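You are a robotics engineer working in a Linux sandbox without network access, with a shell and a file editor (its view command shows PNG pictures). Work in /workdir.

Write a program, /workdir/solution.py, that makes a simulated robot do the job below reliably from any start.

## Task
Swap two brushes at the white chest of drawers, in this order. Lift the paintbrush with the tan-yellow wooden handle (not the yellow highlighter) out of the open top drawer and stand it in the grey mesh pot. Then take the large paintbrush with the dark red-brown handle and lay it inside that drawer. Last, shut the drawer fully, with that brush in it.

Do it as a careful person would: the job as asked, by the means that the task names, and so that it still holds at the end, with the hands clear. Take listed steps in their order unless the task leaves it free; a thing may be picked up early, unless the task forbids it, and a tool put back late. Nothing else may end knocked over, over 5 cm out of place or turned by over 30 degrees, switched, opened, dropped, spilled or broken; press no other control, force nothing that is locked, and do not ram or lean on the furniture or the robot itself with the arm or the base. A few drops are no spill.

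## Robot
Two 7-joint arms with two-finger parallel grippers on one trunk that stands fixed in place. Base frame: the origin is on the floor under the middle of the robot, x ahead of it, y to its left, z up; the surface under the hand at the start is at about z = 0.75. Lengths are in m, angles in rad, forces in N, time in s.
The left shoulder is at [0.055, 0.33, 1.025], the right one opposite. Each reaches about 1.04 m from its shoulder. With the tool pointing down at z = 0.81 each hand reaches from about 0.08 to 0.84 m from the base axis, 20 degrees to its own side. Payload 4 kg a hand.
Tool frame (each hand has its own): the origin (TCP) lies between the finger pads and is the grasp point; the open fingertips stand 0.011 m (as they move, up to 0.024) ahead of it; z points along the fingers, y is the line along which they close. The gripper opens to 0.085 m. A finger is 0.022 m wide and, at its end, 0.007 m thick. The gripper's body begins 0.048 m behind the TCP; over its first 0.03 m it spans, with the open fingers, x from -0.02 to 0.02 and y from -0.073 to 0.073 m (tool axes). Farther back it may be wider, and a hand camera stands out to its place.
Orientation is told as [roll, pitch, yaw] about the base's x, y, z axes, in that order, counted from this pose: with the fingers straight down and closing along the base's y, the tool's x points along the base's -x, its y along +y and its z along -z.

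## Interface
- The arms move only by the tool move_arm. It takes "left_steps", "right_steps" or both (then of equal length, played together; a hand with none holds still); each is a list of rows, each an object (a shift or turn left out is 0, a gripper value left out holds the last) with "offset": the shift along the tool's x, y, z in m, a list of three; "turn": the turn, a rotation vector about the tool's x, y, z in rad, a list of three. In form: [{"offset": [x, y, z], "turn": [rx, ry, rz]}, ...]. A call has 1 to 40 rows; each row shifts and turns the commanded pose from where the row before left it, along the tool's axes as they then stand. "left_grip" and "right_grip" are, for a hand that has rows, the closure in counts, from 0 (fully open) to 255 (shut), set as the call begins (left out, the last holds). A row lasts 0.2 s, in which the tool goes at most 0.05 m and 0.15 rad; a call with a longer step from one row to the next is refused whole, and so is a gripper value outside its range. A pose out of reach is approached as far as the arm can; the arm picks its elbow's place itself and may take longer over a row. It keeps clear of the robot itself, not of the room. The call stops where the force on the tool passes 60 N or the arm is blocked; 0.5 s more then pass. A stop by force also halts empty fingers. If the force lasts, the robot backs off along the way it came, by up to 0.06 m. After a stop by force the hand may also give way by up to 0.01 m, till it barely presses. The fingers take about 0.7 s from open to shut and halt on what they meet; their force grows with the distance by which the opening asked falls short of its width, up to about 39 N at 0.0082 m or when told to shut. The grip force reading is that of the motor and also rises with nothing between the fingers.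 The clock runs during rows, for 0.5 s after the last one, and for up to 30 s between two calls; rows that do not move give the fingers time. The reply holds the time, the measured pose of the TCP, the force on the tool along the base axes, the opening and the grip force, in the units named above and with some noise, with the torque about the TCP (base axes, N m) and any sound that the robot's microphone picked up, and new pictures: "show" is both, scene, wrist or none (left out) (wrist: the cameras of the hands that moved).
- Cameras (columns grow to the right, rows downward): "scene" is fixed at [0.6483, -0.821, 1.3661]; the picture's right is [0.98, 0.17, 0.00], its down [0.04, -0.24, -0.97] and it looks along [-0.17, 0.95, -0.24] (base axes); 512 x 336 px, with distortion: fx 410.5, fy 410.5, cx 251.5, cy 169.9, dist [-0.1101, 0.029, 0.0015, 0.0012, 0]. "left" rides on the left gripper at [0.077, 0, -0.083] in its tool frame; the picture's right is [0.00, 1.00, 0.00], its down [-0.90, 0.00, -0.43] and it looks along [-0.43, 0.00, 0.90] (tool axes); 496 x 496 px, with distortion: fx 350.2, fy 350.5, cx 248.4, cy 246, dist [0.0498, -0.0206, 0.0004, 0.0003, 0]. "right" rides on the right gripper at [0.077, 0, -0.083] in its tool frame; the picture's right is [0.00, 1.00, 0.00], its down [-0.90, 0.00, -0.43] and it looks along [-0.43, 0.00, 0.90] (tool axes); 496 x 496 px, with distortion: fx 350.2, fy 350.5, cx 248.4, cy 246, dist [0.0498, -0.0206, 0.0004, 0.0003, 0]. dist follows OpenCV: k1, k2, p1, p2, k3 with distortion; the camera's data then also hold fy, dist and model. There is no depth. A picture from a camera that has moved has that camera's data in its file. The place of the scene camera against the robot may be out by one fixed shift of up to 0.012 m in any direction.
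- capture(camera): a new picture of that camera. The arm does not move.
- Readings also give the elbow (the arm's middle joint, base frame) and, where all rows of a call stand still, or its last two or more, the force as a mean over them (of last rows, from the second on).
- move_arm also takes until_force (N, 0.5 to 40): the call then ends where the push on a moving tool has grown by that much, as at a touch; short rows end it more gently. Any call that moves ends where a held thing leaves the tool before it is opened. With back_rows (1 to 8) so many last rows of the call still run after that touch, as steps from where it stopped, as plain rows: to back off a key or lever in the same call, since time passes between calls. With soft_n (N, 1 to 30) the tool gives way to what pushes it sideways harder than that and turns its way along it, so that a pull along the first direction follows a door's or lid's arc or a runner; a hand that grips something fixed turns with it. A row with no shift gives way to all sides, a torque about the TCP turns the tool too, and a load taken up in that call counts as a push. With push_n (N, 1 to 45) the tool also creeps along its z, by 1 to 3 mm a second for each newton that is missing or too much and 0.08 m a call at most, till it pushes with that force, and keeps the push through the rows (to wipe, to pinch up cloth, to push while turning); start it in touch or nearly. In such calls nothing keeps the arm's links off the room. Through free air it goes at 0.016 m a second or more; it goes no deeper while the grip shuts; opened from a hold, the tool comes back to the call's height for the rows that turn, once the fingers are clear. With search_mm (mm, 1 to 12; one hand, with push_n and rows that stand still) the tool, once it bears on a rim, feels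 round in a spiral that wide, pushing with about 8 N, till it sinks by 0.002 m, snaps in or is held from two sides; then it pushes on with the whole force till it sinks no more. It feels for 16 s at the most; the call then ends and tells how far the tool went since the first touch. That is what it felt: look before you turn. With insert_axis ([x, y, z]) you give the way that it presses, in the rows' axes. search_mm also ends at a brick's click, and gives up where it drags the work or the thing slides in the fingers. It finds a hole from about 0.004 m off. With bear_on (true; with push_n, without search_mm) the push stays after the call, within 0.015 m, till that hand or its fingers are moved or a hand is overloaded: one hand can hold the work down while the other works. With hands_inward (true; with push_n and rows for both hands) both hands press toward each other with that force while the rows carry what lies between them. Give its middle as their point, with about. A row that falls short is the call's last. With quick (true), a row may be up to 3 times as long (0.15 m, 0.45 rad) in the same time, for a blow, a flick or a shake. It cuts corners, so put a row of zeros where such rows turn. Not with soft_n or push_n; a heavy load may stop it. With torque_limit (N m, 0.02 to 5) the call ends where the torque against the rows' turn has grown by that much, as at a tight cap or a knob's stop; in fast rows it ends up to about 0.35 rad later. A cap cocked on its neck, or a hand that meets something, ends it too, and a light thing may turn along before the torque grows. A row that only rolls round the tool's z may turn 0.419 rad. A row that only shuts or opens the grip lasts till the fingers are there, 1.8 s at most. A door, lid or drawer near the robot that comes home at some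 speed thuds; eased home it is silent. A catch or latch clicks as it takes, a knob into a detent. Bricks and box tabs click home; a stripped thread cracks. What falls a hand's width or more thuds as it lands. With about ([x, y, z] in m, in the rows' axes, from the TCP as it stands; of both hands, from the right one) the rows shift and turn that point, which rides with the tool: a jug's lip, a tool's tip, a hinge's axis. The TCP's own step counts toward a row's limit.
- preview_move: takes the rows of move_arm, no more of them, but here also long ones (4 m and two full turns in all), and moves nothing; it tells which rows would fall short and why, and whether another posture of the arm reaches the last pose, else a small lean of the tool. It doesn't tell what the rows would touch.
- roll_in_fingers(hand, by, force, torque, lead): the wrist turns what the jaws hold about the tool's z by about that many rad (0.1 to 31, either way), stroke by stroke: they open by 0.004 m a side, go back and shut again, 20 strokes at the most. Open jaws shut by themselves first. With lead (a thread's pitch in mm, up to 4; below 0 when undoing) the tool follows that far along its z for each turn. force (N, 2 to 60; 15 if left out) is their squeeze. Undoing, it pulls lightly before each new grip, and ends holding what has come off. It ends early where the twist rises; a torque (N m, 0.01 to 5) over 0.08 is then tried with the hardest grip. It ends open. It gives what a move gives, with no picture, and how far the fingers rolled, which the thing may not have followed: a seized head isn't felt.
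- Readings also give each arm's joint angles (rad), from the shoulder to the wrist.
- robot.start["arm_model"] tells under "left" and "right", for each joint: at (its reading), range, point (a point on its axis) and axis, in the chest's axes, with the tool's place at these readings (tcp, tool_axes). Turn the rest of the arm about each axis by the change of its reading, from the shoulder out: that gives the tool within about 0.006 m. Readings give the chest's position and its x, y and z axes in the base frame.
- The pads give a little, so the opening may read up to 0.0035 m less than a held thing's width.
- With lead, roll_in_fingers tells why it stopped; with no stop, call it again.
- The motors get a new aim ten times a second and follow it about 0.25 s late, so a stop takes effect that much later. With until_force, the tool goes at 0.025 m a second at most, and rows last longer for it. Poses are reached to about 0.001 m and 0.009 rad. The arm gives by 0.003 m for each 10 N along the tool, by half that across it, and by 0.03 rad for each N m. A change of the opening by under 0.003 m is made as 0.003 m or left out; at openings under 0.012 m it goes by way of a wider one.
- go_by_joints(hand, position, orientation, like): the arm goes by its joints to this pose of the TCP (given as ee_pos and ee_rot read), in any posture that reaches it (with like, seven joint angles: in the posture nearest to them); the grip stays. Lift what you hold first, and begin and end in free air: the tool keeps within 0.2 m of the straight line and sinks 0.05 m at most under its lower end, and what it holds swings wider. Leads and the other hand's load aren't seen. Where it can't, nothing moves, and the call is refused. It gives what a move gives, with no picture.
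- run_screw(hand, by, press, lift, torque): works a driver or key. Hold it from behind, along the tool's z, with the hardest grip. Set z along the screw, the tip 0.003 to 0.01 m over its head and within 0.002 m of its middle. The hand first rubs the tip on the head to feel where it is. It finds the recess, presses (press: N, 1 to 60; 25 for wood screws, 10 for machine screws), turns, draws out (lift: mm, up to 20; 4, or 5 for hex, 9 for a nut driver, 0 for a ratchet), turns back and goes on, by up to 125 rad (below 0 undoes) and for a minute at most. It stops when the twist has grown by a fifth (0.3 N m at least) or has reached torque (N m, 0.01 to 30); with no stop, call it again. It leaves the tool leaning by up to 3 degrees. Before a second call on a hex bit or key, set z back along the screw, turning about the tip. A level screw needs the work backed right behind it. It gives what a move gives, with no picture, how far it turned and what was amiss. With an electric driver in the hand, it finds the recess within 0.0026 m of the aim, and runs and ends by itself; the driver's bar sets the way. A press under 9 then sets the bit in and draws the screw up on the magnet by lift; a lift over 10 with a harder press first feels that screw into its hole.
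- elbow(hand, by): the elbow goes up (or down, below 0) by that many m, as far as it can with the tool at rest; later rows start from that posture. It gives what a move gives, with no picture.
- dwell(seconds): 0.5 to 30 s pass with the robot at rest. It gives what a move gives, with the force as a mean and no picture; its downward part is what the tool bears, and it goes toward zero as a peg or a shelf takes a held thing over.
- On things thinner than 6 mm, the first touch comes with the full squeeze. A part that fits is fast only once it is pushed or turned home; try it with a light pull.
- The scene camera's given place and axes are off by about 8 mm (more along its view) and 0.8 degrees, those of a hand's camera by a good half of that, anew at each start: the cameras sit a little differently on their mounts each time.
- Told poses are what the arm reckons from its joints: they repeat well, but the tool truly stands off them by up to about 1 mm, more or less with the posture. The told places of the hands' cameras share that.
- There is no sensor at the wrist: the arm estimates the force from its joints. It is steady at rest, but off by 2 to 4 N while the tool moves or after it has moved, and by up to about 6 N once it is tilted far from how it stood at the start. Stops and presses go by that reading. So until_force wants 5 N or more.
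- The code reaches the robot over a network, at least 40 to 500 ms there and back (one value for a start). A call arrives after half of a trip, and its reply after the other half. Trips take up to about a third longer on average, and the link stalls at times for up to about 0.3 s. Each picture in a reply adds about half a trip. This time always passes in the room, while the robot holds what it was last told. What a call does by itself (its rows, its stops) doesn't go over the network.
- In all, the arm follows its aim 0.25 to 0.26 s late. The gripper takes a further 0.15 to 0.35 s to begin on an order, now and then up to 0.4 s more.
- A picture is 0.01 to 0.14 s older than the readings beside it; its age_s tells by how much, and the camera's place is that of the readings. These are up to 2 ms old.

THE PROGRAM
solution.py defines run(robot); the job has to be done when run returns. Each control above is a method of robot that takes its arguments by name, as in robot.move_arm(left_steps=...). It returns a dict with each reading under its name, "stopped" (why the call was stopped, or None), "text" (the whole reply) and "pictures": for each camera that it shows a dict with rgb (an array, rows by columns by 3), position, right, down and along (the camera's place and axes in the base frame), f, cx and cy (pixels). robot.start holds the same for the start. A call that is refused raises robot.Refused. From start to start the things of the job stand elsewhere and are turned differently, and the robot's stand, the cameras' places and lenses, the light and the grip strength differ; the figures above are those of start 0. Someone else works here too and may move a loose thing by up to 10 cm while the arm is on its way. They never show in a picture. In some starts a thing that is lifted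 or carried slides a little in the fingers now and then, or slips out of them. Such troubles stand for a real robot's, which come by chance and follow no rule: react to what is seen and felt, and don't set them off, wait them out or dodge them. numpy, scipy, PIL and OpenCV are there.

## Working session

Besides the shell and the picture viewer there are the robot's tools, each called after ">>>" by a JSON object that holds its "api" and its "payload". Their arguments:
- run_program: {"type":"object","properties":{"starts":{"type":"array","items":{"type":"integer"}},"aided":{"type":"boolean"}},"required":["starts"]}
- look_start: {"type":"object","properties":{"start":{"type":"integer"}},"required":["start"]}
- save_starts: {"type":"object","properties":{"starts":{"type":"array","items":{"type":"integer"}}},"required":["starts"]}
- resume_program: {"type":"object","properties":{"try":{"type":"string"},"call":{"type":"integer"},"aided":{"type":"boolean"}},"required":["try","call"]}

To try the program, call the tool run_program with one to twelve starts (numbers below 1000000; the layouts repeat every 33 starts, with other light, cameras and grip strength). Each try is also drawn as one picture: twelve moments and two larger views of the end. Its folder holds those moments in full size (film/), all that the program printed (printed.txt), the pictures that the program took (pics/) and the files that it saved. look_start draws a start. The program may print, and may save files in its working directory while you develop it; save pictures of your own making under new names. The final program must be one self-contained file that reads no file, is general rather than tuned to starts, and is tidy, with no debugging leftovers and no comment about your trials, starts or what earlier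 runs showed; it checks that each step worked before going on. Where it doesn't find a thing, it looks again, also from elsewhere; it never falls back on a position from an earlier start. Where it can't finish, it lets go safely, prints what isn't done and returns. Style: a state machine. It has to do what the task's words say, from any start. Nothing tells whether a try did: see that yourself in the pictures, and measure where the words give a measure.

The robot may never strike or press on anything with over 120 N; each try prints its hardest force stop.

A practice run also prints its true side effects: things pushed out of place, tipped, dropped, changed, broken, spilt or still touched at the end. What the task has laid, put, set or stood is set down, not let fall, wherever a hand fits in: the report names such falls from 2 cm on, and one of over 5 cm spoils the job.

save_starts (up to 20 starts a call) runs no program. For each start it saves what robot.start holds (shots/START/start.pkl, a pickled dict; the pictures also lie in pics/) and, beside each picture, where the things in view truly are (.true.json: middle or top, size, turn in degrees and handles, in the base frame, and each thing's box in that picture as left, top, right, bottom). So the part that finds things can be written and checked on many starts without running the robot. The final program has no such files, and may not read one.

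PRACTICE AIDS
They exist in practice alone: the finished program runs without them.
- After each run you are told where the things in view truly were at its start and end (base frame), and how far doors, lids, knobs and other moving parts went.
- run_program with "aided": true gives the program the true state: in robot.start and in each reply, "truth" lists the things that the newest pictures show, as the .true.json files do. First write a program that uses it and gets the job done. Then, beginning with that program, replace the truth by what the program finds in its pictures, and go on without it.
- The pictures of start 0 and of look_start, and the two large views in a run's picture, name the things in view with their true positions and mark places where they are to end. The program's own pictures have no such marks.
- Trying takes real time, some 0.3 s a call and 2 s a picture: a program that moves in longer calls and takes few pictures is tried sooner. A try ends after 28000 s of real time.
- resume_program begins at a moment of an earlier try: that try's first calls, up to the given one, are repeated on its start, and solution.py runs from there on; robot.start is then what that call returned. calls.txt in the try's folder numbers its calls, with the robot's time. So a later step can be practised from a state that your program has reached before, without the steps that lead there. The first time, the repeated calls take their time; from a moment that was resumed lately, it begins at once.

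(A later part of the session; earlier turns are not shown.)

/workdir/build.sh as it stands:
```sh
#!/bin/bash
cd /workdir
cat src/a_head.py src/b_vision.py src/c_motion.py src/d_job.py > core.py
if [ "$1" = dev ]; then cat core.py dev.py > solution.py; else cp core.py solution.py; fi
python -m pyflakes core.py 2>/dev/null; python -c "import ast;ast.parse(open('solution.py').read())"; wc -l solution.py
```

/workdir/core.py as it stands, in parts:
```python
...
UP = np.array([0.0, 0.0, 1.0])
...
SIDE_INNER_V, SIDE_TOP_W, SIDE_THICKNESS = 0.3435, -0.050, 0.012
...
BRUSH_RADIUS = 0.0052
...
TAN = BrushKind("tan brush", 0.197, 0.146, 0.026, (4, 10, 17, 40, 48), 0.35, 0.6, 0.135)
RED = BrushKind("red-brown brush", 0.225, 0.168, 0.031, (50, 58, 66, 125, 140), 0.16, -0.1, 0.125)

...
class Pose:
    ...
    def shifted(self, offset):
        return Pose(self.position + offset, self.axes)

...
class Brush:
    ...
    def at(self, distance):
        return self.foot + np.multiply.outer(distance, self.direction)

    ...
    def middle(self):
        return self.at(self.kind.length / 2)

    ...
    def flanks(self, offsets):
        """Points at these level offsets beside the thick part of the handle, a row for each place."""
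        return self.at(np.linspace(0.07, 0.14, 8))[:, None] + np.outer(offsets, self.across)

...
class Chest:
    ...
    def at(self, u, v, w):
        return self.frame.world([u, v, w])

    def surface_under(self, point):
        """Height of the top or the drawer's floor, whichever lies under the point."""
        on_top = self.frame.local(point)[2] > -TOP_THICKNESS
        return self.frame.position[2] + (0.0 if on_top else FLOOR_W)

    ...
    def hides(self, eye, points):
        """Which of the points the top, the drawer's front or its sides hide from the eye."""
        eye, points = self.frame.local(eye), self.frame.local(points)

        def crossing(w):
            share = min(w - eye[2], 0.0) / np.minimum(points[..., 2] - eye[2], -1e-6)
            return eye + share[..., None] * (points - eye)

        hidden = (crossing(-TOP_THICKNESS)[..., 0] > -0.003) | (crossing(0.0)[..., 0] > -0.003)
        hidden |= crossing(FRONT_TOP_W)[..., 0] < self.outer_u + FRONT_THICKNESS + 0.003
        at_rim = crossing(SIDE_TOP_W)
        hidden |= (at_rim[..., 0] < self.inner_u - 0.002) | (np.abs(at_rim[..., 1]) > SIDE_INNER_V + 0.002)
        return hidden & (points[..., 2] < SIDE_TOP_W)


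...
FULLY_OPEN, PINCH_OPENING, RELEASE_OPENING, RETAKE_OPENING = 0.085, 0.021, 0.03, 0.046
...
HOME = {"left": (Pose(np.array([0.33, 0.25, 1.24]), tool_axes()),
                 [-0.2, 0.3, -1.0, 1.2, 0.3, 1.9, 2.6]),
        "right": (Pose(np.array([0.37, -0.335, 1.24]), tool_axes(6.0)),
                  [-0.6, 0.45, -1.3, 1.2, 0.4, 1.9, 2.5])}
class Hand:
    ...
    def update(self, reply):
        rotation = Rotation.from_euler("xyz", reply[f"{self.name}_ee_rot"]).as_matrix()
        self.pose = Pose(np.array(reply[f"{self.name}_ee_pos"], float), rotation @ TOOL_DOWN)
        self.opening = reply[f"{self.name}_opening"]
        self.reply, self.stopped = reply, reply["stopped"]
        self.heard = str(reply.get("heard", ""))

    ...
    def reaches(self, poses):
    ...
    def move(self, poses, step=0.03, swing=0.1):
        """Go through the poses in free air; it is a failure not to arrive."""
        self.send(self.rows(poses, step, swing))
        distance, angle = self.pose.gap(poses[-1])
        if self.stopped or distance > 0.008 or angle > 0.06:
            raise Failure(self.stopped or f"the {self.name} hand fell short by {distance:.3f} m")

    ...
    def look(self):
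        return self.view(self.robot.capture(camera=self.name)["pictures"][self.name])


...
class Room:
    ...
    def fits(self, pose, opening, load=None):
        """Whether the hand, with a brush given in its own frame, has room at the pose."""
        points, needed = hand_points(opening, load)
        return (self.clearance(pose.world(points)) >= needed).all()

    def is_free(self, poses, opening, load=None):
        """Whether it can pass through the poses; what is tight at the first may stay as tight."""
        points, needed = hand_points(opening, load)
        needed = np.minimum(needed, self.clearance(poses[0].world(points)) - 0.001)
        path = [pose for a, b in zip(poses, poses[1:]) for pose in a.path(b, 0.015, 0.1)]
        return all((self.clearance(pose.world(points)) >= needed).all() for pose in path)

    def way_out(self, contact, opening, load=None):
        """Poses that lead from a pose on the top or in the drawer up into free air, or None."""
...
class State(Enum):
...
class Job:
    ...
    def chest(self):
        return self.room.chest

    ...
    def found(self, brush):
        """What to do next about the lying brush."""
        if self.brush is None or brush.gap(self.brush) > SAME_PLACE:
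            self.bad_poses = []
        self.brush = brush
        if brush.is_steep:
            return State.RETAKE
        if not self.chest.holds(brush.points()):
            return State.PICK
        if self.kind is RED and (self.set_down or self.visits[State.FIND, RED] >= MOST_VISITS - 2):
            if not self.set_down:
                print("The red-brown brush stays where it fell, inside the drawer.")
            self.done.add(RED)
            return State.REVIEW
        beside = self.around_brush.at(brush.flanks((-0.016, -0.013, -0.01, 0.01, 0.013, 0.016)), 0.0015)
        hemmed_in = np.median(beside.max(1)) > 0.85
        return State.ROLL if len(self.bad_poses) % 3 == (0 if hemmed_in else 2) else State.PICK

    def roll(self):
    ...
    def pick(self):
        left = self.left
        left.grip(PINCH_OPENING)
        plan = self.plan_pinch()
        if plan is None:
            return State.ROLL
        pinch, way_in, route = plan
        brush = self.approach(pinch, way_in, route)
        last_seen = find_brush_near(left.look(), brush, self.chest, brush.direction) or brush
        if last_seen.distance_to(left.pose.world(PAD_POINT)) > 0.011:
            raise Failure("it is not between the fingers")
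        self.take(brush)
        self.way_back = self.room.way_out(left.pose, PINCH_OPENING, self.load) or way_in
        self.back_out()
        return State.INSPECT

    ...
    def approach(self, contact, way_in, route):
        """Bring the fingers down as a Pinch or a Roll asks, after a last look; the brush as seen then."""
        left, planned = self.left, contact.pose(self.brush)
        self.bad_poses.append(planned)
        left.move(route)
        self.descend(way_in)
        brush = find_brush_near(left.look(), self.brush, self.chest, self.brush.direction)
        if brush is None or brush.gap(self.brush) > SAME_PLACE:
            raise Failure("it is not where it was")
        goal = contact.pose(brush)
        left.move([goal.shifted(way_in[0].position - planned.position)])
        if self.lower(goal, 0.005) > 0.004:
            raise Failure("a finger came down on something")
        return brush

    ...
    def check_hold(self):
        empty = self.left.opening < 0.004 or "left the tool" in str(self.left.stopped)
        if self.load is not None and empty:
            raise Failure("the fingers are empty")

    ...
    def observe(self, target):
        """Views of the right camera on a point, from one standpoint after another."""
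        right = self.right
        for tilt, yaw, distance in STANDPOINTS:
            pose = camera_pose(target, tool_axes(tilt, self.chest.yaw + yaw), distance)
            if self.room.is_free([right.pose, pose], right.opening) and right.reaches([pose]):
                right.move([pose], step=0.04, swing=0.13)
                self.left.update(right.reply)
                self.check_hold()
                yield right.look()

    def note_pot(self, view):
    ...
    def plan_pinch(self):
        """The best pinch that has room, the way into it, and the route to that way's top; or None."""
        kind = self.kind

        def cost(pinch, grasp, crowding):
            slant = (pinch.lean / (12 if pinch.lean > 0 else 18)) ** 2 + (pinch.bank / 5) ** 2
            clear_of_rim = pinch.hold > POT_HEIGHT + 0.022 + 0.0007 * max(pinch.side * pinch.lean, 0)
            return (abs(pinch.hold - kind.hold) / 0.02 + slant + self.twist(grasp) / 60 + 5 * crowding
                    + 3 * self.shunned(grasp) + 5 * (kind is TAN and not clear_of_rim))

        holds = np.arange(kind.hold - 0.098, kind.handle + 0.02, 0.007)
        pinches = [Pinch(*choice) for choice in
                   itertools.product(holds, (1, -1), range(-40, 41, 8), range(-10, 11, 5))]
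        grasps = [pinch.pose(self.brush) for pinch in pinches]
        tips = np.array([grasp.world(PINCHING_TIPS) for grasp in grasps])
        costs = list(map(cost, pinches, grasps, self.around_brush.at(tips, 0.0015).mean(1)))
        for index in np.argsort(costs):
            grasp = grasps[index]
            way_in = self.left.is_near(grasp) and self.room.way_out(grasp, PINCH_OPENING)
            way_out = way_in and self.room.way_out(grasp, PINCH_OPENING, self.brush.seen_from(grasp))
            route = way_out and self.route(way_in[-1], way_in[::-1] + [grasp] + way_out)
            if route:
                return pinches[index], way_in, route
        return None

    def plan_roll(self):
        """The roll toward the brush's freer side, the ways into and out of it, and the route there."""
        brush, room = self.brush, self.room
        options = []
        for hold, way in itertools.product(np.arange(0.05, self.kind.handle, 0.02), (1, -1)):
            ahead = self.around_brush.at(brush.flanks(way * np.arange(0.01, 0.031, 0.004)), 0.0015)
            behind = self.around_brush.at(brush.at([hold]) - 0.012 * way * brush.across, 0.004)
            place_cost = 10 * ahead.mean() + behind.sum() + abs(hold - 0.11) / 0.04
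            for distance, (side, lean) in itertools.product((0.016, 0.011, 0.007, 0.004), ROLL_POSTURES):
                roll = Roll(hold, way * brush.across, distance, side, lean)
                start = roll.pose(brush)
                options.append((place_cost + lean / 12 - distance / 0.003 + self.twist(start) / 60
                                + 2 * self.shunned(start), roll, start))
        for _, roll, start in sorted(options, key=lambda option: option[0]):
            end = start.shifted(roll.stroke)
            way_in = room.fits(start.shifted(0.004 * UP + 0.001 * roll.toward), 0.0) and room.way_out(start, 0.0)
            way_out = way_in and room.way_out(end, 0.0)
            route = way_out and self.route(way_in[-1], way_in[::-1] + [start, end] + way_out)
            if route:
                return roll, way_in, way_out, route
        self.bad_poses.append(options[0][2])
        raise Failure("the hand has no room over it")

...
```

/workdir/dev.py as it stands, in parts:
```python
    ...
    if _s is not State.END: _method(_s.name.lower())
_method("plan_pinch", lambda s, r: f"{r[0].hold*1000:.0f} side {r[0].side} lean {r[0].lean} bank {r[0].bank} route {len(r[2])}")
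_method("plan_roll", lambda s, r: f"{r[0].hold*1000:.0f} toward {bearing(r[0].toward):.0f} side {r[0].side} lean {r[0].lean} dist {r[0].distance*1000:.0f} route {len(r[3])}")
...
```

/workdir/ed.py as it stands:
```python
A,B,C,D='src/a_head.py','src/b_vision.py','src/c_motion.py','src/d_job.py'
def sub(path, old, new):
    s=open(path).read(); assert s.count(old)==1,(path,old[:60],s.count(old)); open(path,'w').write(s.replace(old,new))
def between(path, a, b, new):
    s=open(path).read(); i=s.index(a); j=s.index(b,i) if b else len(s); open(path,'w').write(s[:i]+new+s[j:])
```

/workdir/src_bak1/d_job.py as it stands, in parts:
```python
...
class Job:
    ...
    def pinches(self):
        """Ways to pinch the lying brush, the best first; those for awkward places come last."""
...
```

```bash
cd /workdir && grep -a -n "do not show together" -B14 -A6 runs/024_start116/trace.txt | cut -c1-190 | head -90
```

```text
403-      measure_mount [ 3.   2.2 -0.4 -1.6]
404-      find_held_brush hold 130.3 z 18.8 rot 24.0 mid [ 489.1  347.2 1028. ] dir 135.3/-24.0
405-== stand tan brush t=428
406-   preview left hand would fall short: row 2, 3, 4, 5 (row 2: the arm would meet the other arm; short by 0.069 m and 0.489 rad; another posture of the 
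407-   preview left hand would fall short: row 6, 7 (row 6: joint 5 at its end (1 is at the shoulder); short by 0.028 m and 0.0 rad; another posture of the
408-   preview left hand would fall short: row 6, 7 (row 6: joint 5 at its end (1 is at the shoulder); short by 0.028 m and 0.0 rad; another posture of the
409-   preview left hand would fall short: row 2, 3, 4, 5, 6, 7 (row 2: the arm would meet the other arm; short by 0.0 m and 0.157 rad; another posture of 
410-   preview left hand would fall short: row 5, 6, 7, 8, 9, 10, 11, 12, 13, 14 (row 5: the arm would meet the other arm; short by 0.0 m and 0.524 rad; an
411-   preview left hand would fall short: row 3, 4, 5, 6, 7, 8, 9, 10 (row 3: the arm would meet the other arm; short by 0.0 m and 0.471 rad; another post
412-      plan_stand route 1 cpu 0.2
413-   436 l 30r -> [ 775.5  246.3 1207.3] [176.  86. -30.] op 0.0106 F [-0.6 -1.5  0.9] J [-0.9  1.1 -1.6  1.7  3.   0.4 -1.9] E [ 29.9  62.6 120.6]  
414-   preview right hand would fall short: row 1 (row 1: joint 3, 7 at its end (1 is at the shoulder); short by 0.295 m and 0.017 rad; another posture of 
415-   preview right hand would fall short: row 1 (row 1: joint 3, 7 at its end (1 is at the shoulder); short by 0.213 m and 0.175 rad; another posture of 
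416-   preview right hand would fall short: row 1 (row 1: joint 3, 7 at its end (1 is at the shoulder); short by 0.294 m and 0.209 rad; another posture of 
417:!! Could not stand the brush in the pot: the pot and the brush do not show together.
418-== recover tan brush t=436
419-== inspect tan brush t=436
420-   preview left hand would fall short: row 1 (row 1: joint 4, 5 at its end (1 is at the shoulder); short by 0.088 m and 0.0 rad; no clear posture reach
421-   preview left hand would fall short: row 2, 3 (row 2: joint 4 at its end (1 is at the shoulder); short by 0.012 m and 0.0 rad; no clear posture reach
422-   preview left hand would fall short: row 3 (row 3: joint 4 at its end (1 is at the shoulder); short by 0.189 m and 0.0 rad; no clear posture reaches 
423-   preview left hand would fall short: row 1, 2, 3 (row 1: joint 4, 5 at its end (1 is at the shoulder); short by 0.099 m and 0.0 rad; no clear posture
424-   preview left hand would fall short: row 1, 2, 3, 4, 5, 6, 7, 8, 9, 10, 11, 12, 13, 14 (row 1: joint 4, 5 at its end (1 is at the shoulder); short by
425-   preview left hand would fall short: row 1, 2, 3, 4, 5, 6, 7, 8, 9, 10, 11, 12, 13, 14 (row 1: joint 4, 5 at its end (1 is at the shoulder); short by
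426-   442 l 17r -> [ 527.9  238.5 1030.2] [ -0.   0. 170.] op 0.0106 F [-0.1  0.9  0.4] J [ 0.5  0.4  0.6  1.4  2.9 -1.4 -3. ] E [ 21.9  24.1 140.4]  
427-   preview right hand would fall short: row 1 (row 1: joint 3, 7 at its end (1 is at the shoulder); short by 0.115 m and 0.0 rad; another posture of th
428-   443 r 3r -> [ 368.    95.1 1187.6] [  1. -50.  42.] op 0.0851 F [-2.6 -1.1  1.3] J [-1.5  0.  -2.6  1.8  0.4  0.6  2.6] E [  4.3 -33.5 144.6]  
429-   pic 56insp right
430-      measure_mount [ 2.9  2.2 -0.4 -1.8]
431-      find_held_brush hold 131.5 z 21.1 rot 24.4 mid [ 490.5  244.9 1026. ] dir -9.7/-24.2
432-== stand tan brush t=443
433-      plan_stand route 1 cpu 0.0
434-   448 l 17r -> [ 774.   249.5 1211.2] [175.  85. -11.] op 0.0106 F [-1.4 -0.6  1.2] J [-0.5  0.6 -0.9  1.9  3.   0.9 -2.5] E [ 27.2  45.2 136.7]  
435-   preview right hand would fall short: row 1 (row 1: joint 3, 7 at its end (1 is at the shoulder); short by 0.222 m and 0.192 rad; another posture of 
436-   preview right hand would fall short: row 1 (row 1: joint 3, 7 at its end (1 is at the shoulder); short by 0.123 m and 0.017 rad; another posture of 
437-   preview right hand would fall short: row 1 (row 1: joint 7 at its end (1 is at the shoulder); short by 0.215 m and 0.209 rad; another posture of the
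438:!! Could not stand the brush in the pot: the pot and the brush do not show together.
439-== recover tan brush t=448
440-== inspect tan brush t=448
441-   preview left hand would fall short: row 1 (row 1: joint 4, 5 at its end (1 is at the shoulder); short by 0.128 m and 0.0 rad; no clear posture reach
442-   preview left hand would fall short: row 2, 3 (row 2: joint 4 at its end (1 is at the shoulder); short by 0.043 m and 0.0 rad; no clear posture reach
443-   preview left hand would fall short: row 3 (row 3: joint 4 at its end (1 is at the shoulder); short by 0.218 m and 0.0 rad; no clear posture reaches 
444-   preview left hand would fall short: row 1, 2, 3 (row 1: joint 4 at its end (1 is at the shoulder); short by 0.131 m and 0.0 rad; no clear posture re
```

```bash
cd /workdir && grep -a " r [0-9j]" runs/024_start116/trace.txt | sed 's/op.*J/J/' | cut -c1-150; grep -a "^==\|^!!" runs/024_start116/trace.txt | cut -c1-100 | tr '\n' ';' | sed 's/tan brush//g; s/red-brown brush/R/g; s/== //g'
```

```text
   9 r joints -> [ 369.7 -335.1 1240.5] [-0. -6. -0.] J [-1.3  0.4 -1.9  1.3  0.5  1.9  2.6] E [  9.6 -48.5 141.5]  
   428 r 14r -> [ 340.   196.8 1215.9] [ -0. -45.  55.] J [-1.7 -0.2 -2.7  1.4 -0.   0.8  3.1] E [  5.4 -25.2 143.9]  
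   443 r 3r -> [ 368.    95.1 1187.6] [  1. -50.  42.] J [-1.5  0.  -2.6  1.8  0.4  0.6  2.6] E [  4.3 -33.5 144.6]  
   458 r 2r -> [ 408.6   65.6 1213.9] [  0. -44.  55.] J [-0.5  0.4 -1.7  1.6  0.6  0.9  2.8] E [ 17.9 -40.8 142.1]  
   465 r 6r -> [ 638.5   72.9 1260. ] [ -0. -45.  55.] J [ 0.1  0.9 -1.9  0.8  1.3  1.4  3.1] E [ 39.1 -32.5 128.5]  
   483 r 13r -> [ 369.1 -334.  1240.3] [ 0. -6.  0.] J [-1.2  0.5 -2.   1.3  0.6  2.   2.5] E [ 12.3 -51.2 139.9]  
   524 r 9r -> [ 376.8  -46.  1215.7] [  1. -44.  54.] J [-0.9  0.6 -2.3  1.8  0.8  1.1  2.7] E [ 20.2 -52.7 136.9]  
   527 r 9r -> [ 371.5 -335.2 1238.5] [ 1. -6.  0.] J [-1.2  0.5 -2.   1.3  0.6  2.   2.5] E [ 12.6 -51.7 139.6]  
survey  t=0;find  t=46;pick  t=57;!! Could not pick the brush up: stopped in row 6 (left hand): the held thing left the tool; the comm;recover  t=73;!! The  has slipped out of the fingers.;find  t=77;pick  t=84;inspect  t=102;!! Could not see how the brush sits in the fingers: stopped in row 1 (left hand): the held thing lef;recover  t=103;!! The  has slipped out of the fingers.;find  t=103;roll  t=111;find  t=137;roll  t=145;find  t=170;roll  t=180;find  t=200;roll  t=209;find  t=229;roll  t=238;find  t=256;roll  t=265;find  t=284;pick  t=292;inspect  t=314;!! Could not see how the brush sits in the fingers: stopped in row 10 (left hand): the held thing le;recover  t=316;!! The  has slipped out of the fingers.;find  t=316;roll  t=327;find  t=348;roll  t=355;find  t=376;pick  t=384;inspect  t=423;stand  t=428;!! Could not stand the brush in the pot: the pot and the brush do not show together.;recover  t=436;inspect  t=436;stand  t=443;!! Could not stand the brush in the pot: the pot and the brush do not show together.;recover  t=448;inspect  t=448;stand  t=458;review  t=480;find R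 t=494;pick R t=502;inspect R t=518;lay R t=524;find R t=542;review R t=554;shut R t=559;!! The job is done.;
```

```bash
cd /workdir && cat > e30.py <<'E'
from ed import *
sub(D,'''            if self.room.is_free([right.pose, pose], right.opening) and right.reaches([pose]):
                right.move([pose], step=0.04, swing=0.13)
                self.left.update(right.reply)
                self.check_hold()
                yield right.look()
''','''            for way in ([pose], [HOME["right"][0], pose]):
                if self.room.is_free([right.pose] + way, right.opening) and right.reaches(way):
                    right.move(way, step=0.04, swing=0.13)
                    self.left.update(right.reply)
                    self.check_hold()
                    yield right.look()
                    break
''')
sub(D,'''        beside = self.around_brush.at(brush.flanks((-0.016, -0.013, -0.01, 0.01, 0.013, 0.016)), 0.0015)
        hemmed_in = np.median(beside.max(1)) > 0.85
        return State.ROLL if len(self.bad_poses) % 3 == (0 if hemmed_in else 2) else State.PICK
''','''        roll_on_try = 0 if self.is_hemmed_in() and self.visits[State.ROLL, self.kind] < 6 else 2
        return State.ROLL if len(self.bad_poses) % 3 == roll_on_try else State.PICK

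    def is_hemmed_in(self):
        """Whether the brush lies on the drawer's floor with no room for a finger on one side."""
        brush = self.brush
        beside = self.around_brush.at(brush.flanks((-0.016, -0.013, -0.01, 0.01, 0.013, 0.016)), 0.0015)
        rise = brush.middle[2] - self.chest.surface_under(brush.middle)
        return rise < BRUSH_RADIUS + 0.003 and np.median(beside.max(1)) > 0.85
''')
sub(D,'''        pinch, way_in, route = plan
''','''        pinch, way_in, way_out, route = plan
''')
sub(D,'''self.room.way_out(left.pose, PINCH_OPENING, self.load) or way_in
''','''self.room.way_out(left.pose, PINCH_OPENING, self.load) or way_out
''')
sub(D,'''                return pinches[index], way_in, route
''','''                return pinches[index], way_in, way_out, route
''')
sub(D,'''"""The best pinch that has room, the way into it, and the route to that way's top; or None."""''','''"""The best pinch that has room, the ways into and out of it, and the route there; or None."""''')
sub(D,'''            way_in = room.fits(start.shifted(0.004 * UP + 0.001 * roll.toward), 0.0) and room.way_out(start, 0.0)
''','''            touching = start.shifted(0.004 * UP + 0.001 * roll.toward)
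            way_in = room.fits(touching, 0.0) and room.way_out(start, 0.0)
''')
sub(D,'''"""Bring the fingers down as a Pinch or a Roll asks, after a last look; the brush as seen then."""''','''"""Bring the fingers down for a Pinch or a Roll, after a last look; the brush as seen then."""''')
sub(A,'''        hidden |= (at_rim[..., 0] < self.inner_u - 0.002) | (np.abs(at_rim[..., 1]) > SIDE_INNER_V + 0.002)
''','''        hidden |= at_rim[..., 0] < self.inner_u - 0.002
        hidden |= np.abs(at_rim[..., 1]) > SIDE_INNER_V + 0.002
''')
sub('dev.py','''bank {r[0].bank} route {len(r[2])}''','''bank {r[0].bank} route {len(r[3])}''')
E
python e30.py && ./build.sh dev && awk 'length>105{print FILENAME": "FNR}' src/*.py; grep -a "triangulate" runs/024_start116/trace.txt | cut -c1-100
```

```text
1769 solution.py
      triangulate mid [508.4 334.6 773.9] dir -2.1/1.0
      triangulate mid [513.7 334.4 774.3] dir -1.9/0.8
      triangulate mid [591.7 423.8 783.1] dir 73.8/2.2
      triangulate mid [578.8 427.4 782.7] dir 75.4/2.2
      triangulate mid [565.4 430.5 782.8] dir 77.1/2.0
      triangulate mid [552.4 435.7 783.2] dir 78.8/1.8
      triangulate mid [538.1 438.1 784.3] dir 80.4/1.3
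      triangulate mid [549.3 435.7 782.9] dir 79.4/1.8
      triangulate mid [552.2 435.1 783.1] dir 79.2/1.8
      triangulate mid [472.2 357.1 781.4] dir 122.9/2.9
      triangulate mid [457.8 347.2 780.5] dir 127.2/5.1
      triangulate mid [442.5 336.  778.3] dir 131.2/3.5
      triangulate mid [675.6 149.8 954.4] dir -90.5/0.9
      triangulate mid [495.  128.6 773.9] dir -44.9/0.8
```

>>> {"api": "run_program", "payload": {"starts": [105,136,116,137,138,139,140,141]}}

```text
start 105: the program ran to its end; ended at 235 s after 130 calls; force stops 0; side effects: none; picture: runs/025_start105/film.png
truly, at the start (base frame, m): mop paintbrush middle [0.51, 0.234, 0.775], turned -2.0 degrees; brush pot middle [0.765, 0.15, 0.999], turned -90.0 degrees; large round paintbrush middle [0.675, 0.048, 0.955], turned -90.0 degrees; top supply chest drawer inside top [0.539, 0.25, 0.769], turned -90.0 degrees; top supply chest drawer middle [0.478, 0.25, 0.81], slid to 0.3 (shut 0.0, open 0.343)
truly, at the end (base frame, m): mop paintbrush middle [0.785, 0.136, 1.038], turned -18.0 degrees; brush pot middle [0.766, 0.15, 0.999], turned -90.0 degrees; top supply chest drawer middle [0.778, 0.25, 0.81], slid to -0.0 (shut 0.0, open 0.343); spare rose paint pan middle [0.71, 0.27, 0.955], turned -72.0 degrees; spare sap green paint pan middle [0.71, 0.31, 0.955], turned -82.0 degrees; spare lemon yellow paint pan middle [0.71, 0.35, 0.955], turned -92.0 degrees; spare cerulean paint pan middle [0.71, 0.39, 0.955], turned -102.0 degrees
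truly, parts that move: top supply chest drawer slides from 0 (shut) to 343 (open) mm: 300 at the start, -0 to 300 on the way, -0 at the end
The job is done.
surv find pick insp stan revi find pick insp lay find revi shut | t=235 previews 30 pics 25

start 136: the program ran to its end; ended at 383 s after 232 calls; force stops 0; side effects: none; picture: runs/025_start136/film.png
truly, at the start (base frame, m): mop paintbrush middle [0.51, 0.184, 0.775], turned -2.0 degrees; brush pot middle [0.765, 0.1, 0.999], turned -90.0 degrees; large round paintbrush middle [0.675, -0.001, 0.955], turned -90.0 degrees; top supply chest drawer inside top [0.539, 0.2, 0.769], turned -90.0 degrees; top supply chest drawer middle [0.478, 0.2, 0.81], slid to 0.3 (shut 0.0, open 0.343)
truly, at the end (base frame, m): mop paintbrush middle [0.783, 0.086, 1.037], turned -38.0 degrees; brush pot middle [0.765, 0.1, 0.999], turned -90.0 degrees; top supply chest drawer middle [0.778, 0.2, 0.81], slid to -0.0 (shut 0.0, open 0.343); spare rose paint pan middle [0.71, 0.22, 0.955], turned -72.0 degrees; spare sap green paint pan middle [0.71, 0.26, 0.955], turned -82.0 degrees; spare lemon yellow paint pan middle [0.71, 0.3, 0.955], turned -92.0 degrees
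truly, parts that move: top supply chest drawer slides from 0 (shut) to 343 (open) mm: 300 at the start, -0 to 300.5 on the way, -0 at the end
The tan brush has slipped out of the fingers.
The tan brush has slipped out of the fingers.
The tan brush has slipped out of the fingers.
The job is done.
surv find pick reco find pick reco find pick reco find pick reco find pick insp stan reco revi find pick insp lay find revi shut | t=383 previews 61 pics 44

start 116: the program ran to its end; ended at 247 s after 149 calls; force stops 0; side effects: none; picture: runs/025_start116/film.png
truly, at the start (base frame, m): mop paintbrush middle [0.51, 0.334, 0.775], turned -2.0 degrees; brush pot middle [0.765, 0.25, 0.999], turned -90.0 degrees; large round paintbrush middle [0.675, 0.149, 0.955], turned -90.0 degrees; top supply chest drawer inside top [0.539, 0.35, 0.769], turned -90.0 degrees; top supply chest drawer middle [0.478, 0.35, 0.81], slid to 0.3 (shut 0.0, open 0.343); ruler middle [0.535, -0.365, 0.751], turned -87.0 degrees
truly, at the end (base frame, m): mop paintbrush middle [0.788, 0.25, 1.037], turned -1.0 degrees; brush pot middle [0.765, 0.25, 0.999], turned -90.0 degrees; top supply chest drawer middle [0.778, 0.35, 0.81], slid to -0.0 (shut 0.0, open 0.343); spare rose paint pan middle [0.71, 0.37, 0.955], turned -72.0 degrees; spare sap green paint pan middle [0.71, 0.41, 0.955], turned -82.0 degrees; spare lemon yellow paint pan middle [0.71, 0.45, 0.955], turned -92.0 degrees; spare cerulean paint pan middle [0.71, 0.49, 0.955], turned -102.0 degrees
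truly, parts that move: top supply chest drawer slides from 0 (shut) to 343 (open) mm: 300 at the start, -0 to 300 on the way, -0 at the end
The tan brush has slipped out of the fingers.
The job is done.
surv find pick reco find pick insp stan revi find pick insp lay find revi shut | t=247 previews 34 pics 29

start 137: the program ran to its end; ended at 320 s after 196 calls; force stops 0; side effects: none; picture: runs/025_start137/film.png
truly, at the start (base frame, m): mop paintbrush middle [0.51, 0.234, 0.775], turned -2.0 degrees; brush pot middle [0.765, 0.15, 0.999], turned -90.0 degrees; large round paintbrush middle [0.675, 0.048, 0.955], turned -90.0 degrees; top supply chest drawer inside top [0.539, 0.25, 0.769], turned -90.0 degrees; top supply chest drawer middle [0.478, 0.25, 0.81], slid to 0.3 (shut 0.0, open 0.343)
truly, at the end (base frame, m): mop paintbrush middle [0.786, 0.141, 1.038], turned -16.0 degrees; brush pot middle [0.765, 0.149, 0.999], turned -90.0 degrees; top supply chest drawer middle [0.778, 0.25, 0.81], slid to -0.0 (shut 0.0, open 0.343); spare rose paint pan middle [0.71, 0.27, 0.955], turned -72.0 degrees; spare sap green paint pan middle [0.71, 0.31, 0.955], turned -82.0 degrees; spare cerulean paint pan middle [0.71, 0.39, 0.955], turned -102.0 degrees
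truly, parts that move: top supply chest drawer slides from 0 (shut) to 343 (open) mm: 300 at the start, -0 to 300 on the way, -0 at the end
The tan brush has slipped out of the fingers.
The tan brush has slipped out of the fingers.
The red-brown brush has slipped out of the fingers.
The job is done.
surv find pick reco find pick insp stan reco revi reta stan revi find pick insp reco find pick insp lay find revi shut | t=320 previews 44 pics 38

start 138: the program ran to its end; ended at 244 s after 130 calls; force stops 0; side effects: none; picture: runs/025_start138/film.png
truly, at the start (base frame, m): mop paintbrush middle [0.51, 0.234, 0.775], turned -2.0 degrees; brush pot middle [0.765, 0.15, 0.999], turned -90.0 degrees; large round paintbrush middle [0.675, 0.049, 0.955], turned -90.0 degrees; top supply chest drawer inside top [0.539, 0.25, 0.769], turned -90.0 degrees; top supply chest drawer middle [0.478, 0.25, 0.81], slid to 0.3 (shut 0.0, open 0.343); ruler middle [0.535, -0.465, 0.751], turned -87.0 degrees
truly, at the end (base frame, m): mop paintbrush middle [0.787, 0.145, 1.037], turned -14.0 degrees; brush pot middle [0.766, 0.15, 0.999], turned -90.0 degrees; top supply chest drawer middle [0.778, 0.25, 0.81], slid to -0.0 (shut 0.0, open 0.343); spare rose paint pan middle [0.71, 0.27, 0.955], turned -72.0 degrees; spare sap green paint pan middle [0.71, 0.31, 0.955], turned -82.0 degrees; spare lemon yellow paint pan middle [0.71, 0.35, 0.955], turned -92.0 degrees
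truly, parts that move: top supply chest drawer slides from 0 (shut) to 343 (open) mm: 300 at the start, -0 to 300 on the way, -0 at the end
The job is done.
surv find pick insp stan revi find pick insp lay find revi shut | t=244 previews 30 pics 25

start 139: the program ran to its end; ended at 219 s after 125 calls; force stops 0; side effects: none; picture: runs/025_start139/film.png
truly, at the start (base frame, m): mop paintbrush middle [0.46, 0.234, 0.775], turned -2.0 degrees; brush pot middle [0.715, 0.15, 0.999], turned -90.0 degrees; large round paintbrush middle [0.625, 0.048, 0.955], turned -90.0 degrees; top supply chest drawer inside top [0.489, 0.25, 0.769], turned -90.0 degrees; top supply chest drawer middle [0.428, 0.25, 0.81], slid to 0.3 (shut 0.0, open 0.343)
truly, at the end (base frame, m): mop paintbrush middle [0.736, 0.141, 1.038], turned -17.0 degrees; brush pot middle [0.716, 0.15, 0.999], turned -90.0 degrees; top supply chest drawer middle [0.728, 0.25, 0.81], slid to -0.0 (shut 0.0, open 0.343); spare rose paint pan middle [0.66, 0.27, 0.955], turned -72.0 degrees; spare sap green paint pan middle [0.66, 0.31, 0.955], turned -82.0 degrees; spare lemon yellow paint pan middle [0.66, 0.35, 0.955], turned -92.0 degrees
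truly, parts that move: top supply chest drawer slides from 0 (shut) to 343 (open) mm: 300 at the start, -0 to 300 on the way, -0 at the end
The job is done.
surv find pick insp stan revi find pick insp lay find revi shut | t=219 previews 28 pics 24

start 140: the program ran to its end; ended at 230 s after 125 calls; force stops 0; side effects: none; picture: runs/025_start140/film.png
truly, at the start (base frame, m): mop paintbrush middle [0.51, 0.234, 0.775], turned -2.0 degrees; brush pot middle [0.765, 0.15, 0.999], turned -90.0 degrees; large round paintbrush middle [0.675, 0.048, 0.955], turned -90.0 degrees; top supply chest drawer inside top [0.539, 0.25, 0.769], turned -90.0 degrees; top supply chest drawer middle [0.478, 0.25, 0.81], slid to 0.3 (shut 0.0, open 0.343)
truly, at the end (base frame, m): mop paintbrush middle [0.787, 0.146, 1.038], turned -14.0 degrees; brush pot middle [0.765, 0.15, 0.999], turned -90.0 degrees; top supply chest drawer middle [0.778, 0.25, 0.81], slid to -0.0 (shut 0.0, open 0.343); spare rose paint pan middle [0.71, 0.27, 0.955], turned -72.0 degrees; spare sap green paint pan middle [0.71, 0.31, 0.955], turned -82.0 degrees; spare lemon yellow paint pan middle [0.71, 0.35, 0.955], turned -92.0 degrees
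truly, parts that move: top supply chest drawer slides from 0 (shut) to 343 (open) mm: 300 at the start, -0 to 300 on the way, -0 at the end
The job is done.
surv find pick insp stan revi find pick insp lay find revi shut | t=230 previews 28 pics 24

start 141: the program ran to its end; ended at 265 s after 127 calls; force stops 0; side effects: none; picture: runs/025_start141/film.png
truly, at the start (base frame, m): mop paintbrush middle [0.51, 0.284, 0.775], turned -2.0 degrees; brush pot middle [0.765, 0.2, 0.999], turned -90.0 degrees; large round paintbrush middle [0.675, 0.098, 0.955], turned -90.0 degrees; top supply chest drawer inside top [0.539, 0.3, 0.769], turned -90.0 degrees; top supply chest drawer middle [0.478, 0.3, 0.81], slid to 0.3 (shut 0.0, open 0.343)
truly, at the end (base frame, m): mop paintbrush middle [0.788, 0.199, 1.038], turned -12.0 degrees; brush pot middle [0.766, 0.2, 0.999], turned -90.0 degrees; top supply chest drawer middle [0.778, 0.3, 0.81], slid to -0.0 (shut 0.0, open 0.343); spare rose paint pan middle [0.71, 0.32, 0.955], turned -72.0 degrees; spare sap green paint pan middle [0.71, 0.36, 0.955], turned -82.0 degrees; spare lemon yellow paint pan middle [0.71, 0.4, 0.955], turned -92.0 degrees
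truly, parts that move: top supply chest drawer slides from 0 (shut) to 343 (open) mm: 300 at the start, -0 to 300 on the way, -0 at the end
The job is done.
surv find pick insp stan revi find pick insp lay find revi shut | t=265 previews 30 pics 24
```

```bash
cd /workdir && grep -a "^==\|^!!" runs/025_start136/trace.txt | cut -c1-170; grep -a -n "== stand" -A24 runs/025_start136/trace.txt | sed 's/ J \[[^]]*\] E \[[^]]*\]//' | cut -c1-200
```

```text
== survey tan brush t=0
== find tan brush t=36
== pick tan brush t=50
!! Could not pick the brush up: stopped in row 10 (left hand): the held thing left the tool; the commanded pose is now the measured one.
== recover tan brush t=70
!! The tan brush has slipped out of the fingers.
== find tan brush t=72
== pick tan brush t=81
!! Could not pick the brush up: stopped in row 6 (left hand): the held thing left the tool; the commanded pose is now the measured one.
== recover tan brush t=100
!! The tan brush has slipped out of the fingers.
== find tan brush t=104
== pick tan brush t=113
!! Could not pick the brush up: it is not where it was.
== recover tan brush t=121
== find tan brush t=125
== pick tan brush t=134
!! Could not pick the brush up: stopped in row 5 (left hand): the held thing left the tool; the commanded pose is now the measured one.
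== recover tan brush t=161
!! The tan brush has slipped out of the fingers.
== find tan brush t=169
== pick tan brush t=179
== inspect tan brush t=207
== stand tan brush t=212
!! Could not stand the brush in the pot: stopped in row 5 (left hand): the arm was blocked (forearm on something outside); the commanded pose is now the measured one.
== recover tan brush t=250
== review tan brush t=257
== find red-brown brush t=266
== pick red-brown brush t=275
== inspect red-brown brush t=293
== lay red-brown brush t=302
== find red-brown brush t=322
== review red-brown brush t=335
== shut red-brown brush t=342
!! The job is done.
194:== stand tan brush t=212
195-      plan_stand route 1 cpu 0.0
196-   219 l 17r -> [ 770.1   98.3 1217.7] [-175.  -86.  157.] op 0.0109 F [-1.9  0.4 -0.6]  
197-   224 r 6r -> [ 634.5  -75.6 1254.7] [  1. -45.  54.] op 0.0851 F [ 2.6 -0.4 -3.9]  
198-   pic 28stan right
199-      measure_mount [-0.4 -5.4 -4.   3.1]
200-      find_held_brush hold 135.9 z 21.0 rot 23.0 mid [ 775.3   96.2 1176.2] dir -17.5/70.6
201-      find_pot [768.2 102.8 950.1]
202-   preview left hand would fall short: row 2, 3 (row 2: joint 5 at its end (1 is at the shoulder); short by 0.015 m and 0.0 rad; another posture of the
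203-   preview left hand would fall short: row 4, 5 (row 4: joint 5 at its end (1 is at the shoulder); short by 0.015 m and 0.0 rad; another posture of the
204-   preview left hand would fall short: row 4, 5 (row 4: joint 5 at its end (1 is at the shoulder); short by 0.015 m and 0.0 rad; another posture of the
205-   preview left hand would fall short: row 1, 2, 3, 4, 5 (row 1: joint 4 at its end (1 is at the shoulder); short by 0.079 m and 0.0 rad; another postu
206-   preview left hand would fall short: row 1, 2, 3, 4, 5, 6, 7, 8, 9, 10, 11, 12, 13, 14, 15, 16 (row 1: joint 4 at its end (1 is at the shoulder); sho
207-   preview left hand would fall short: row 1, 2, 3, 4, 5, 6, 7, 8, 9, 10, 11, 12, 13, 14, 15, 16 (row 1: joint 4 at its end (1 is at the shoulder); sho
208-      plan_stand route 1 cpu 0.2
209-   229 l 4r -> [ 776.6   97.1 1214.5] [177. -87. 145.] op 0.0109 F [-0.6 -0.8  0.6]  
210-   preview right hand would fall short: row 1 (row 1: joint 7 at its end (1 is at the shoulder); short by 0.012 m and 0.035 rad; another posture of the
211-   preview right hand would fall short: row 4 (row 4: joint 7 at its end (1 is at the shoulder); short by 0.016 m and 0.052 rad; another posture of the
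212-   232 r 2r -> [ 610.7  -40.6 1229.3] [ -1. -50.  44.] op 0.0851 F [ 2.   1.1 -1.4]  
213-   pic 29stan right
214-      measure_mount [-0.6 -5.5 -3.8  0.8]
215-      find_held_brush hold 137.1 z 21.1 rot 23.1 mid [ 780.9   93.7 1171.3] dir -37.8/69.9
216-      find_pot [768.2 102.8 950.1]
217-   preview left hand would fall short: row 2, 3 (row 2: joint 5 at its end (1 is at the shoulder); short by 0.015 m and 0.0 rad; another posture of the
218-   preview left hand would fall short: row 4, 5 (row 4: joint 5 at its end (1 is at the shoulder); short by 0.015 m and 0.0 rad; another posture of the
```

View /workdir/runs/025_start136/film.png

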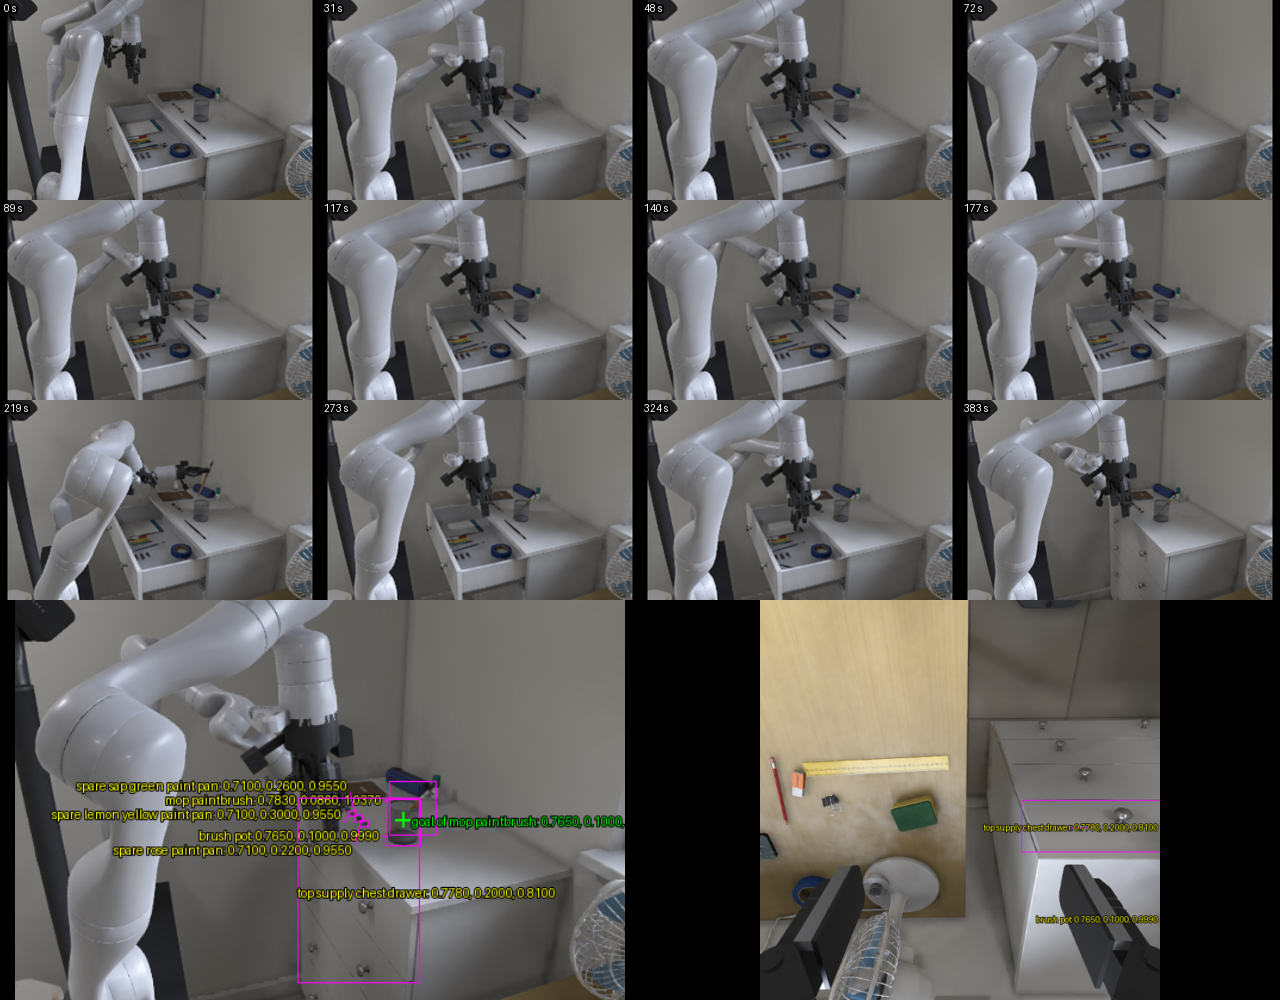

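```bash
cd /workdir && sed -n 218,250p runs/025_start136/trace.txt | grep -av preview | cut -c1-260; echo; grep -al "blocked" runs/*/trace.txt; grep -a "blocked" runs/*/trace.txt | grep -a '!!' | cut -c1-200; ls runs/025_start136/film
```

```text
      plan_stand route 1 cpu 0.2
   236 l 1r -> [ 776.6   95.9 1216.4] [177. -87. 145.] op 0.0109 F [-1.5  1.   1.3] J [-0.6  1.1 -1.5  1.6  3.   0.4  1.2] E [ 36.4  55.1 121.4]  
   242 l 28r until_force=7.0 -> [ 777.    95.4 1103.6] [177. -87. 145.] op 0.0109 F [-1.1  0.  -0.2] J [-0.6  1.6 -1.8  1.7  2.9  0.5  1.9] E [ 40.9  56.5 101.6]  
   245 l 8r until_force=7.0 -> [ 777.2   96.9 1092.6] [-175.  -87.  137.] op 0.0109 F [ 0.5 -0.2 -0.4] J [-0.6  1.7 -1.8  1.7  2.9  0.5  2. ] E [40.9 56.4 99.4]  
      lower short -0.0 cpu 0.0
   pic 30stan right
      find_pot [767.7  99.8 950.1]
   246 l 1r -> [ 777.3   96.9 1092.3] [-175.  -87.  137.] op 0.0109 F [ 0.6 -0.2 -0.4] J [-0.6  1.7 -1.8  1.7  2.9  0.5  2. ] E [40.9 56.4 99.4]  
   248 l 1r left_grip=165 -> [ 777.3   96.9 1092.4] [-175.  -87.  137.] op 0.0304 F [ 0.7 -0.2 -0.2] J [-0.6  1.7 -1.8  1.7  2.9  0.5  2. ] E [40.9 56.4 99.4]  
   250 l 6r -> [ 742.    91.7 1088. ] [-178.  -87.  139.] op 0.0304 F [-1.2  0.9  0.5] J [-0.6  1.7 -1.8  1.8  2.9  0.6  1.9] E [40.2 57.3 98.9] stopped in row 5 (left hand): the arm was blocked (forearm on somethin 
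!! Could not stand the brush in the pot: stopped in row 5 (left hand): the arm was blocked (forearm on something outside); the commanded pose is now the measured one.
== recover tan brush t=250
   252 l 5r -> [ 729.5   84.5 1087.9] [-176.  -87.  136.] op 0.0304 F [0.6 0.5 0.5] J [-0.6  1.7 -1.8  1.9  2.9  0.6  1.9] E [40.2 57.3 99. ] stopped in row 3 (left hand): the arm was blocked (upper arm on someth 
   254 l 5r -> [ 716.6   76.8 1082.9] [-161.  -87.  120.] op 0.0304 F [-1.3  0.   1. ] J [-0.6  1.7 -1.8  1.9  2.9  0.6  1.9] E [40.2 57.3 99. ] stopped in row 4 (left hand): the arm was blocked (forearm on somethin 
   257 r 10r -> [ 369.9 -334.6 1240.3] [ 0. -6.  0.] op 0.0851 F [ 0.7  1.7 -0.8] J [-1.2  0.5 -2.   1.3  0.6  2.   2.5] E [ 12.4 -51.3 139.9]  
== review tan brush t=257
   259 l 1r left_grip=0 -> [ 716.5   76.6 1082.8] [-162.  -87.  121.] op 0.0851 F [-0.7  0.3  0.1] J [-0.6  1.7 -1.8  1.9  2.9  0.6  1.9] E [40.2 57.3 99. ]  
   263 l 14r -> [ 615.5   58.5 1196. ] [  0. -40.  15.] op 0.0851 F [-0.4  0.  -1.4] J [ 0.2  0.8 -1.5  1.   1.6  1.8  1.8] E [ 35.4  29.2 132.4]  
   pic 31revi left
      find_pot [760.7  98.3 950.1]
   266 l 8r -> [ 617.4  165.  1194.9] [ -0. -41. -25.] op 0.0851 F [-0.1  0.   0.3] J [-0.5  0.9 -2.   1.4  1.4  1.5  2.5] E [ 33.2  51.2 129. ]  
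   pic 32revi left
      find_pot [762.2  99.3 950.1]
      find_standing_brush mid [ 781.6   86.4 1034.6] dir -42.1/54.7
== find red-brown brush t=266
   270 l 10r -> [ 490.8  148.4 1173.4] [-0.  8.  0.] op 0.0851 F [ 0.5 -0.1 -1.4] J [ 0.   0.6 -1.   0.7  0.5  2.   2.4] E [ 30.9  33.4 136.4]  
   pic 33find left
      find_pot None

runs/025_start136/trace.txt
runs/025_start136/trace.txt:!! Could not stand the brush in the pot: stopped in row 5 (left hand): the arm was blocked (forearm on something outside); the commanded pose is now the measured one.
00_0s.png
01_31s.png
02_48s.png
03_72s.png
04_89s.png
05_117s.png
06_140s.png
07_177s.png
08_219s.png
09_273s.png
10_324s.png
11_383s.png
```

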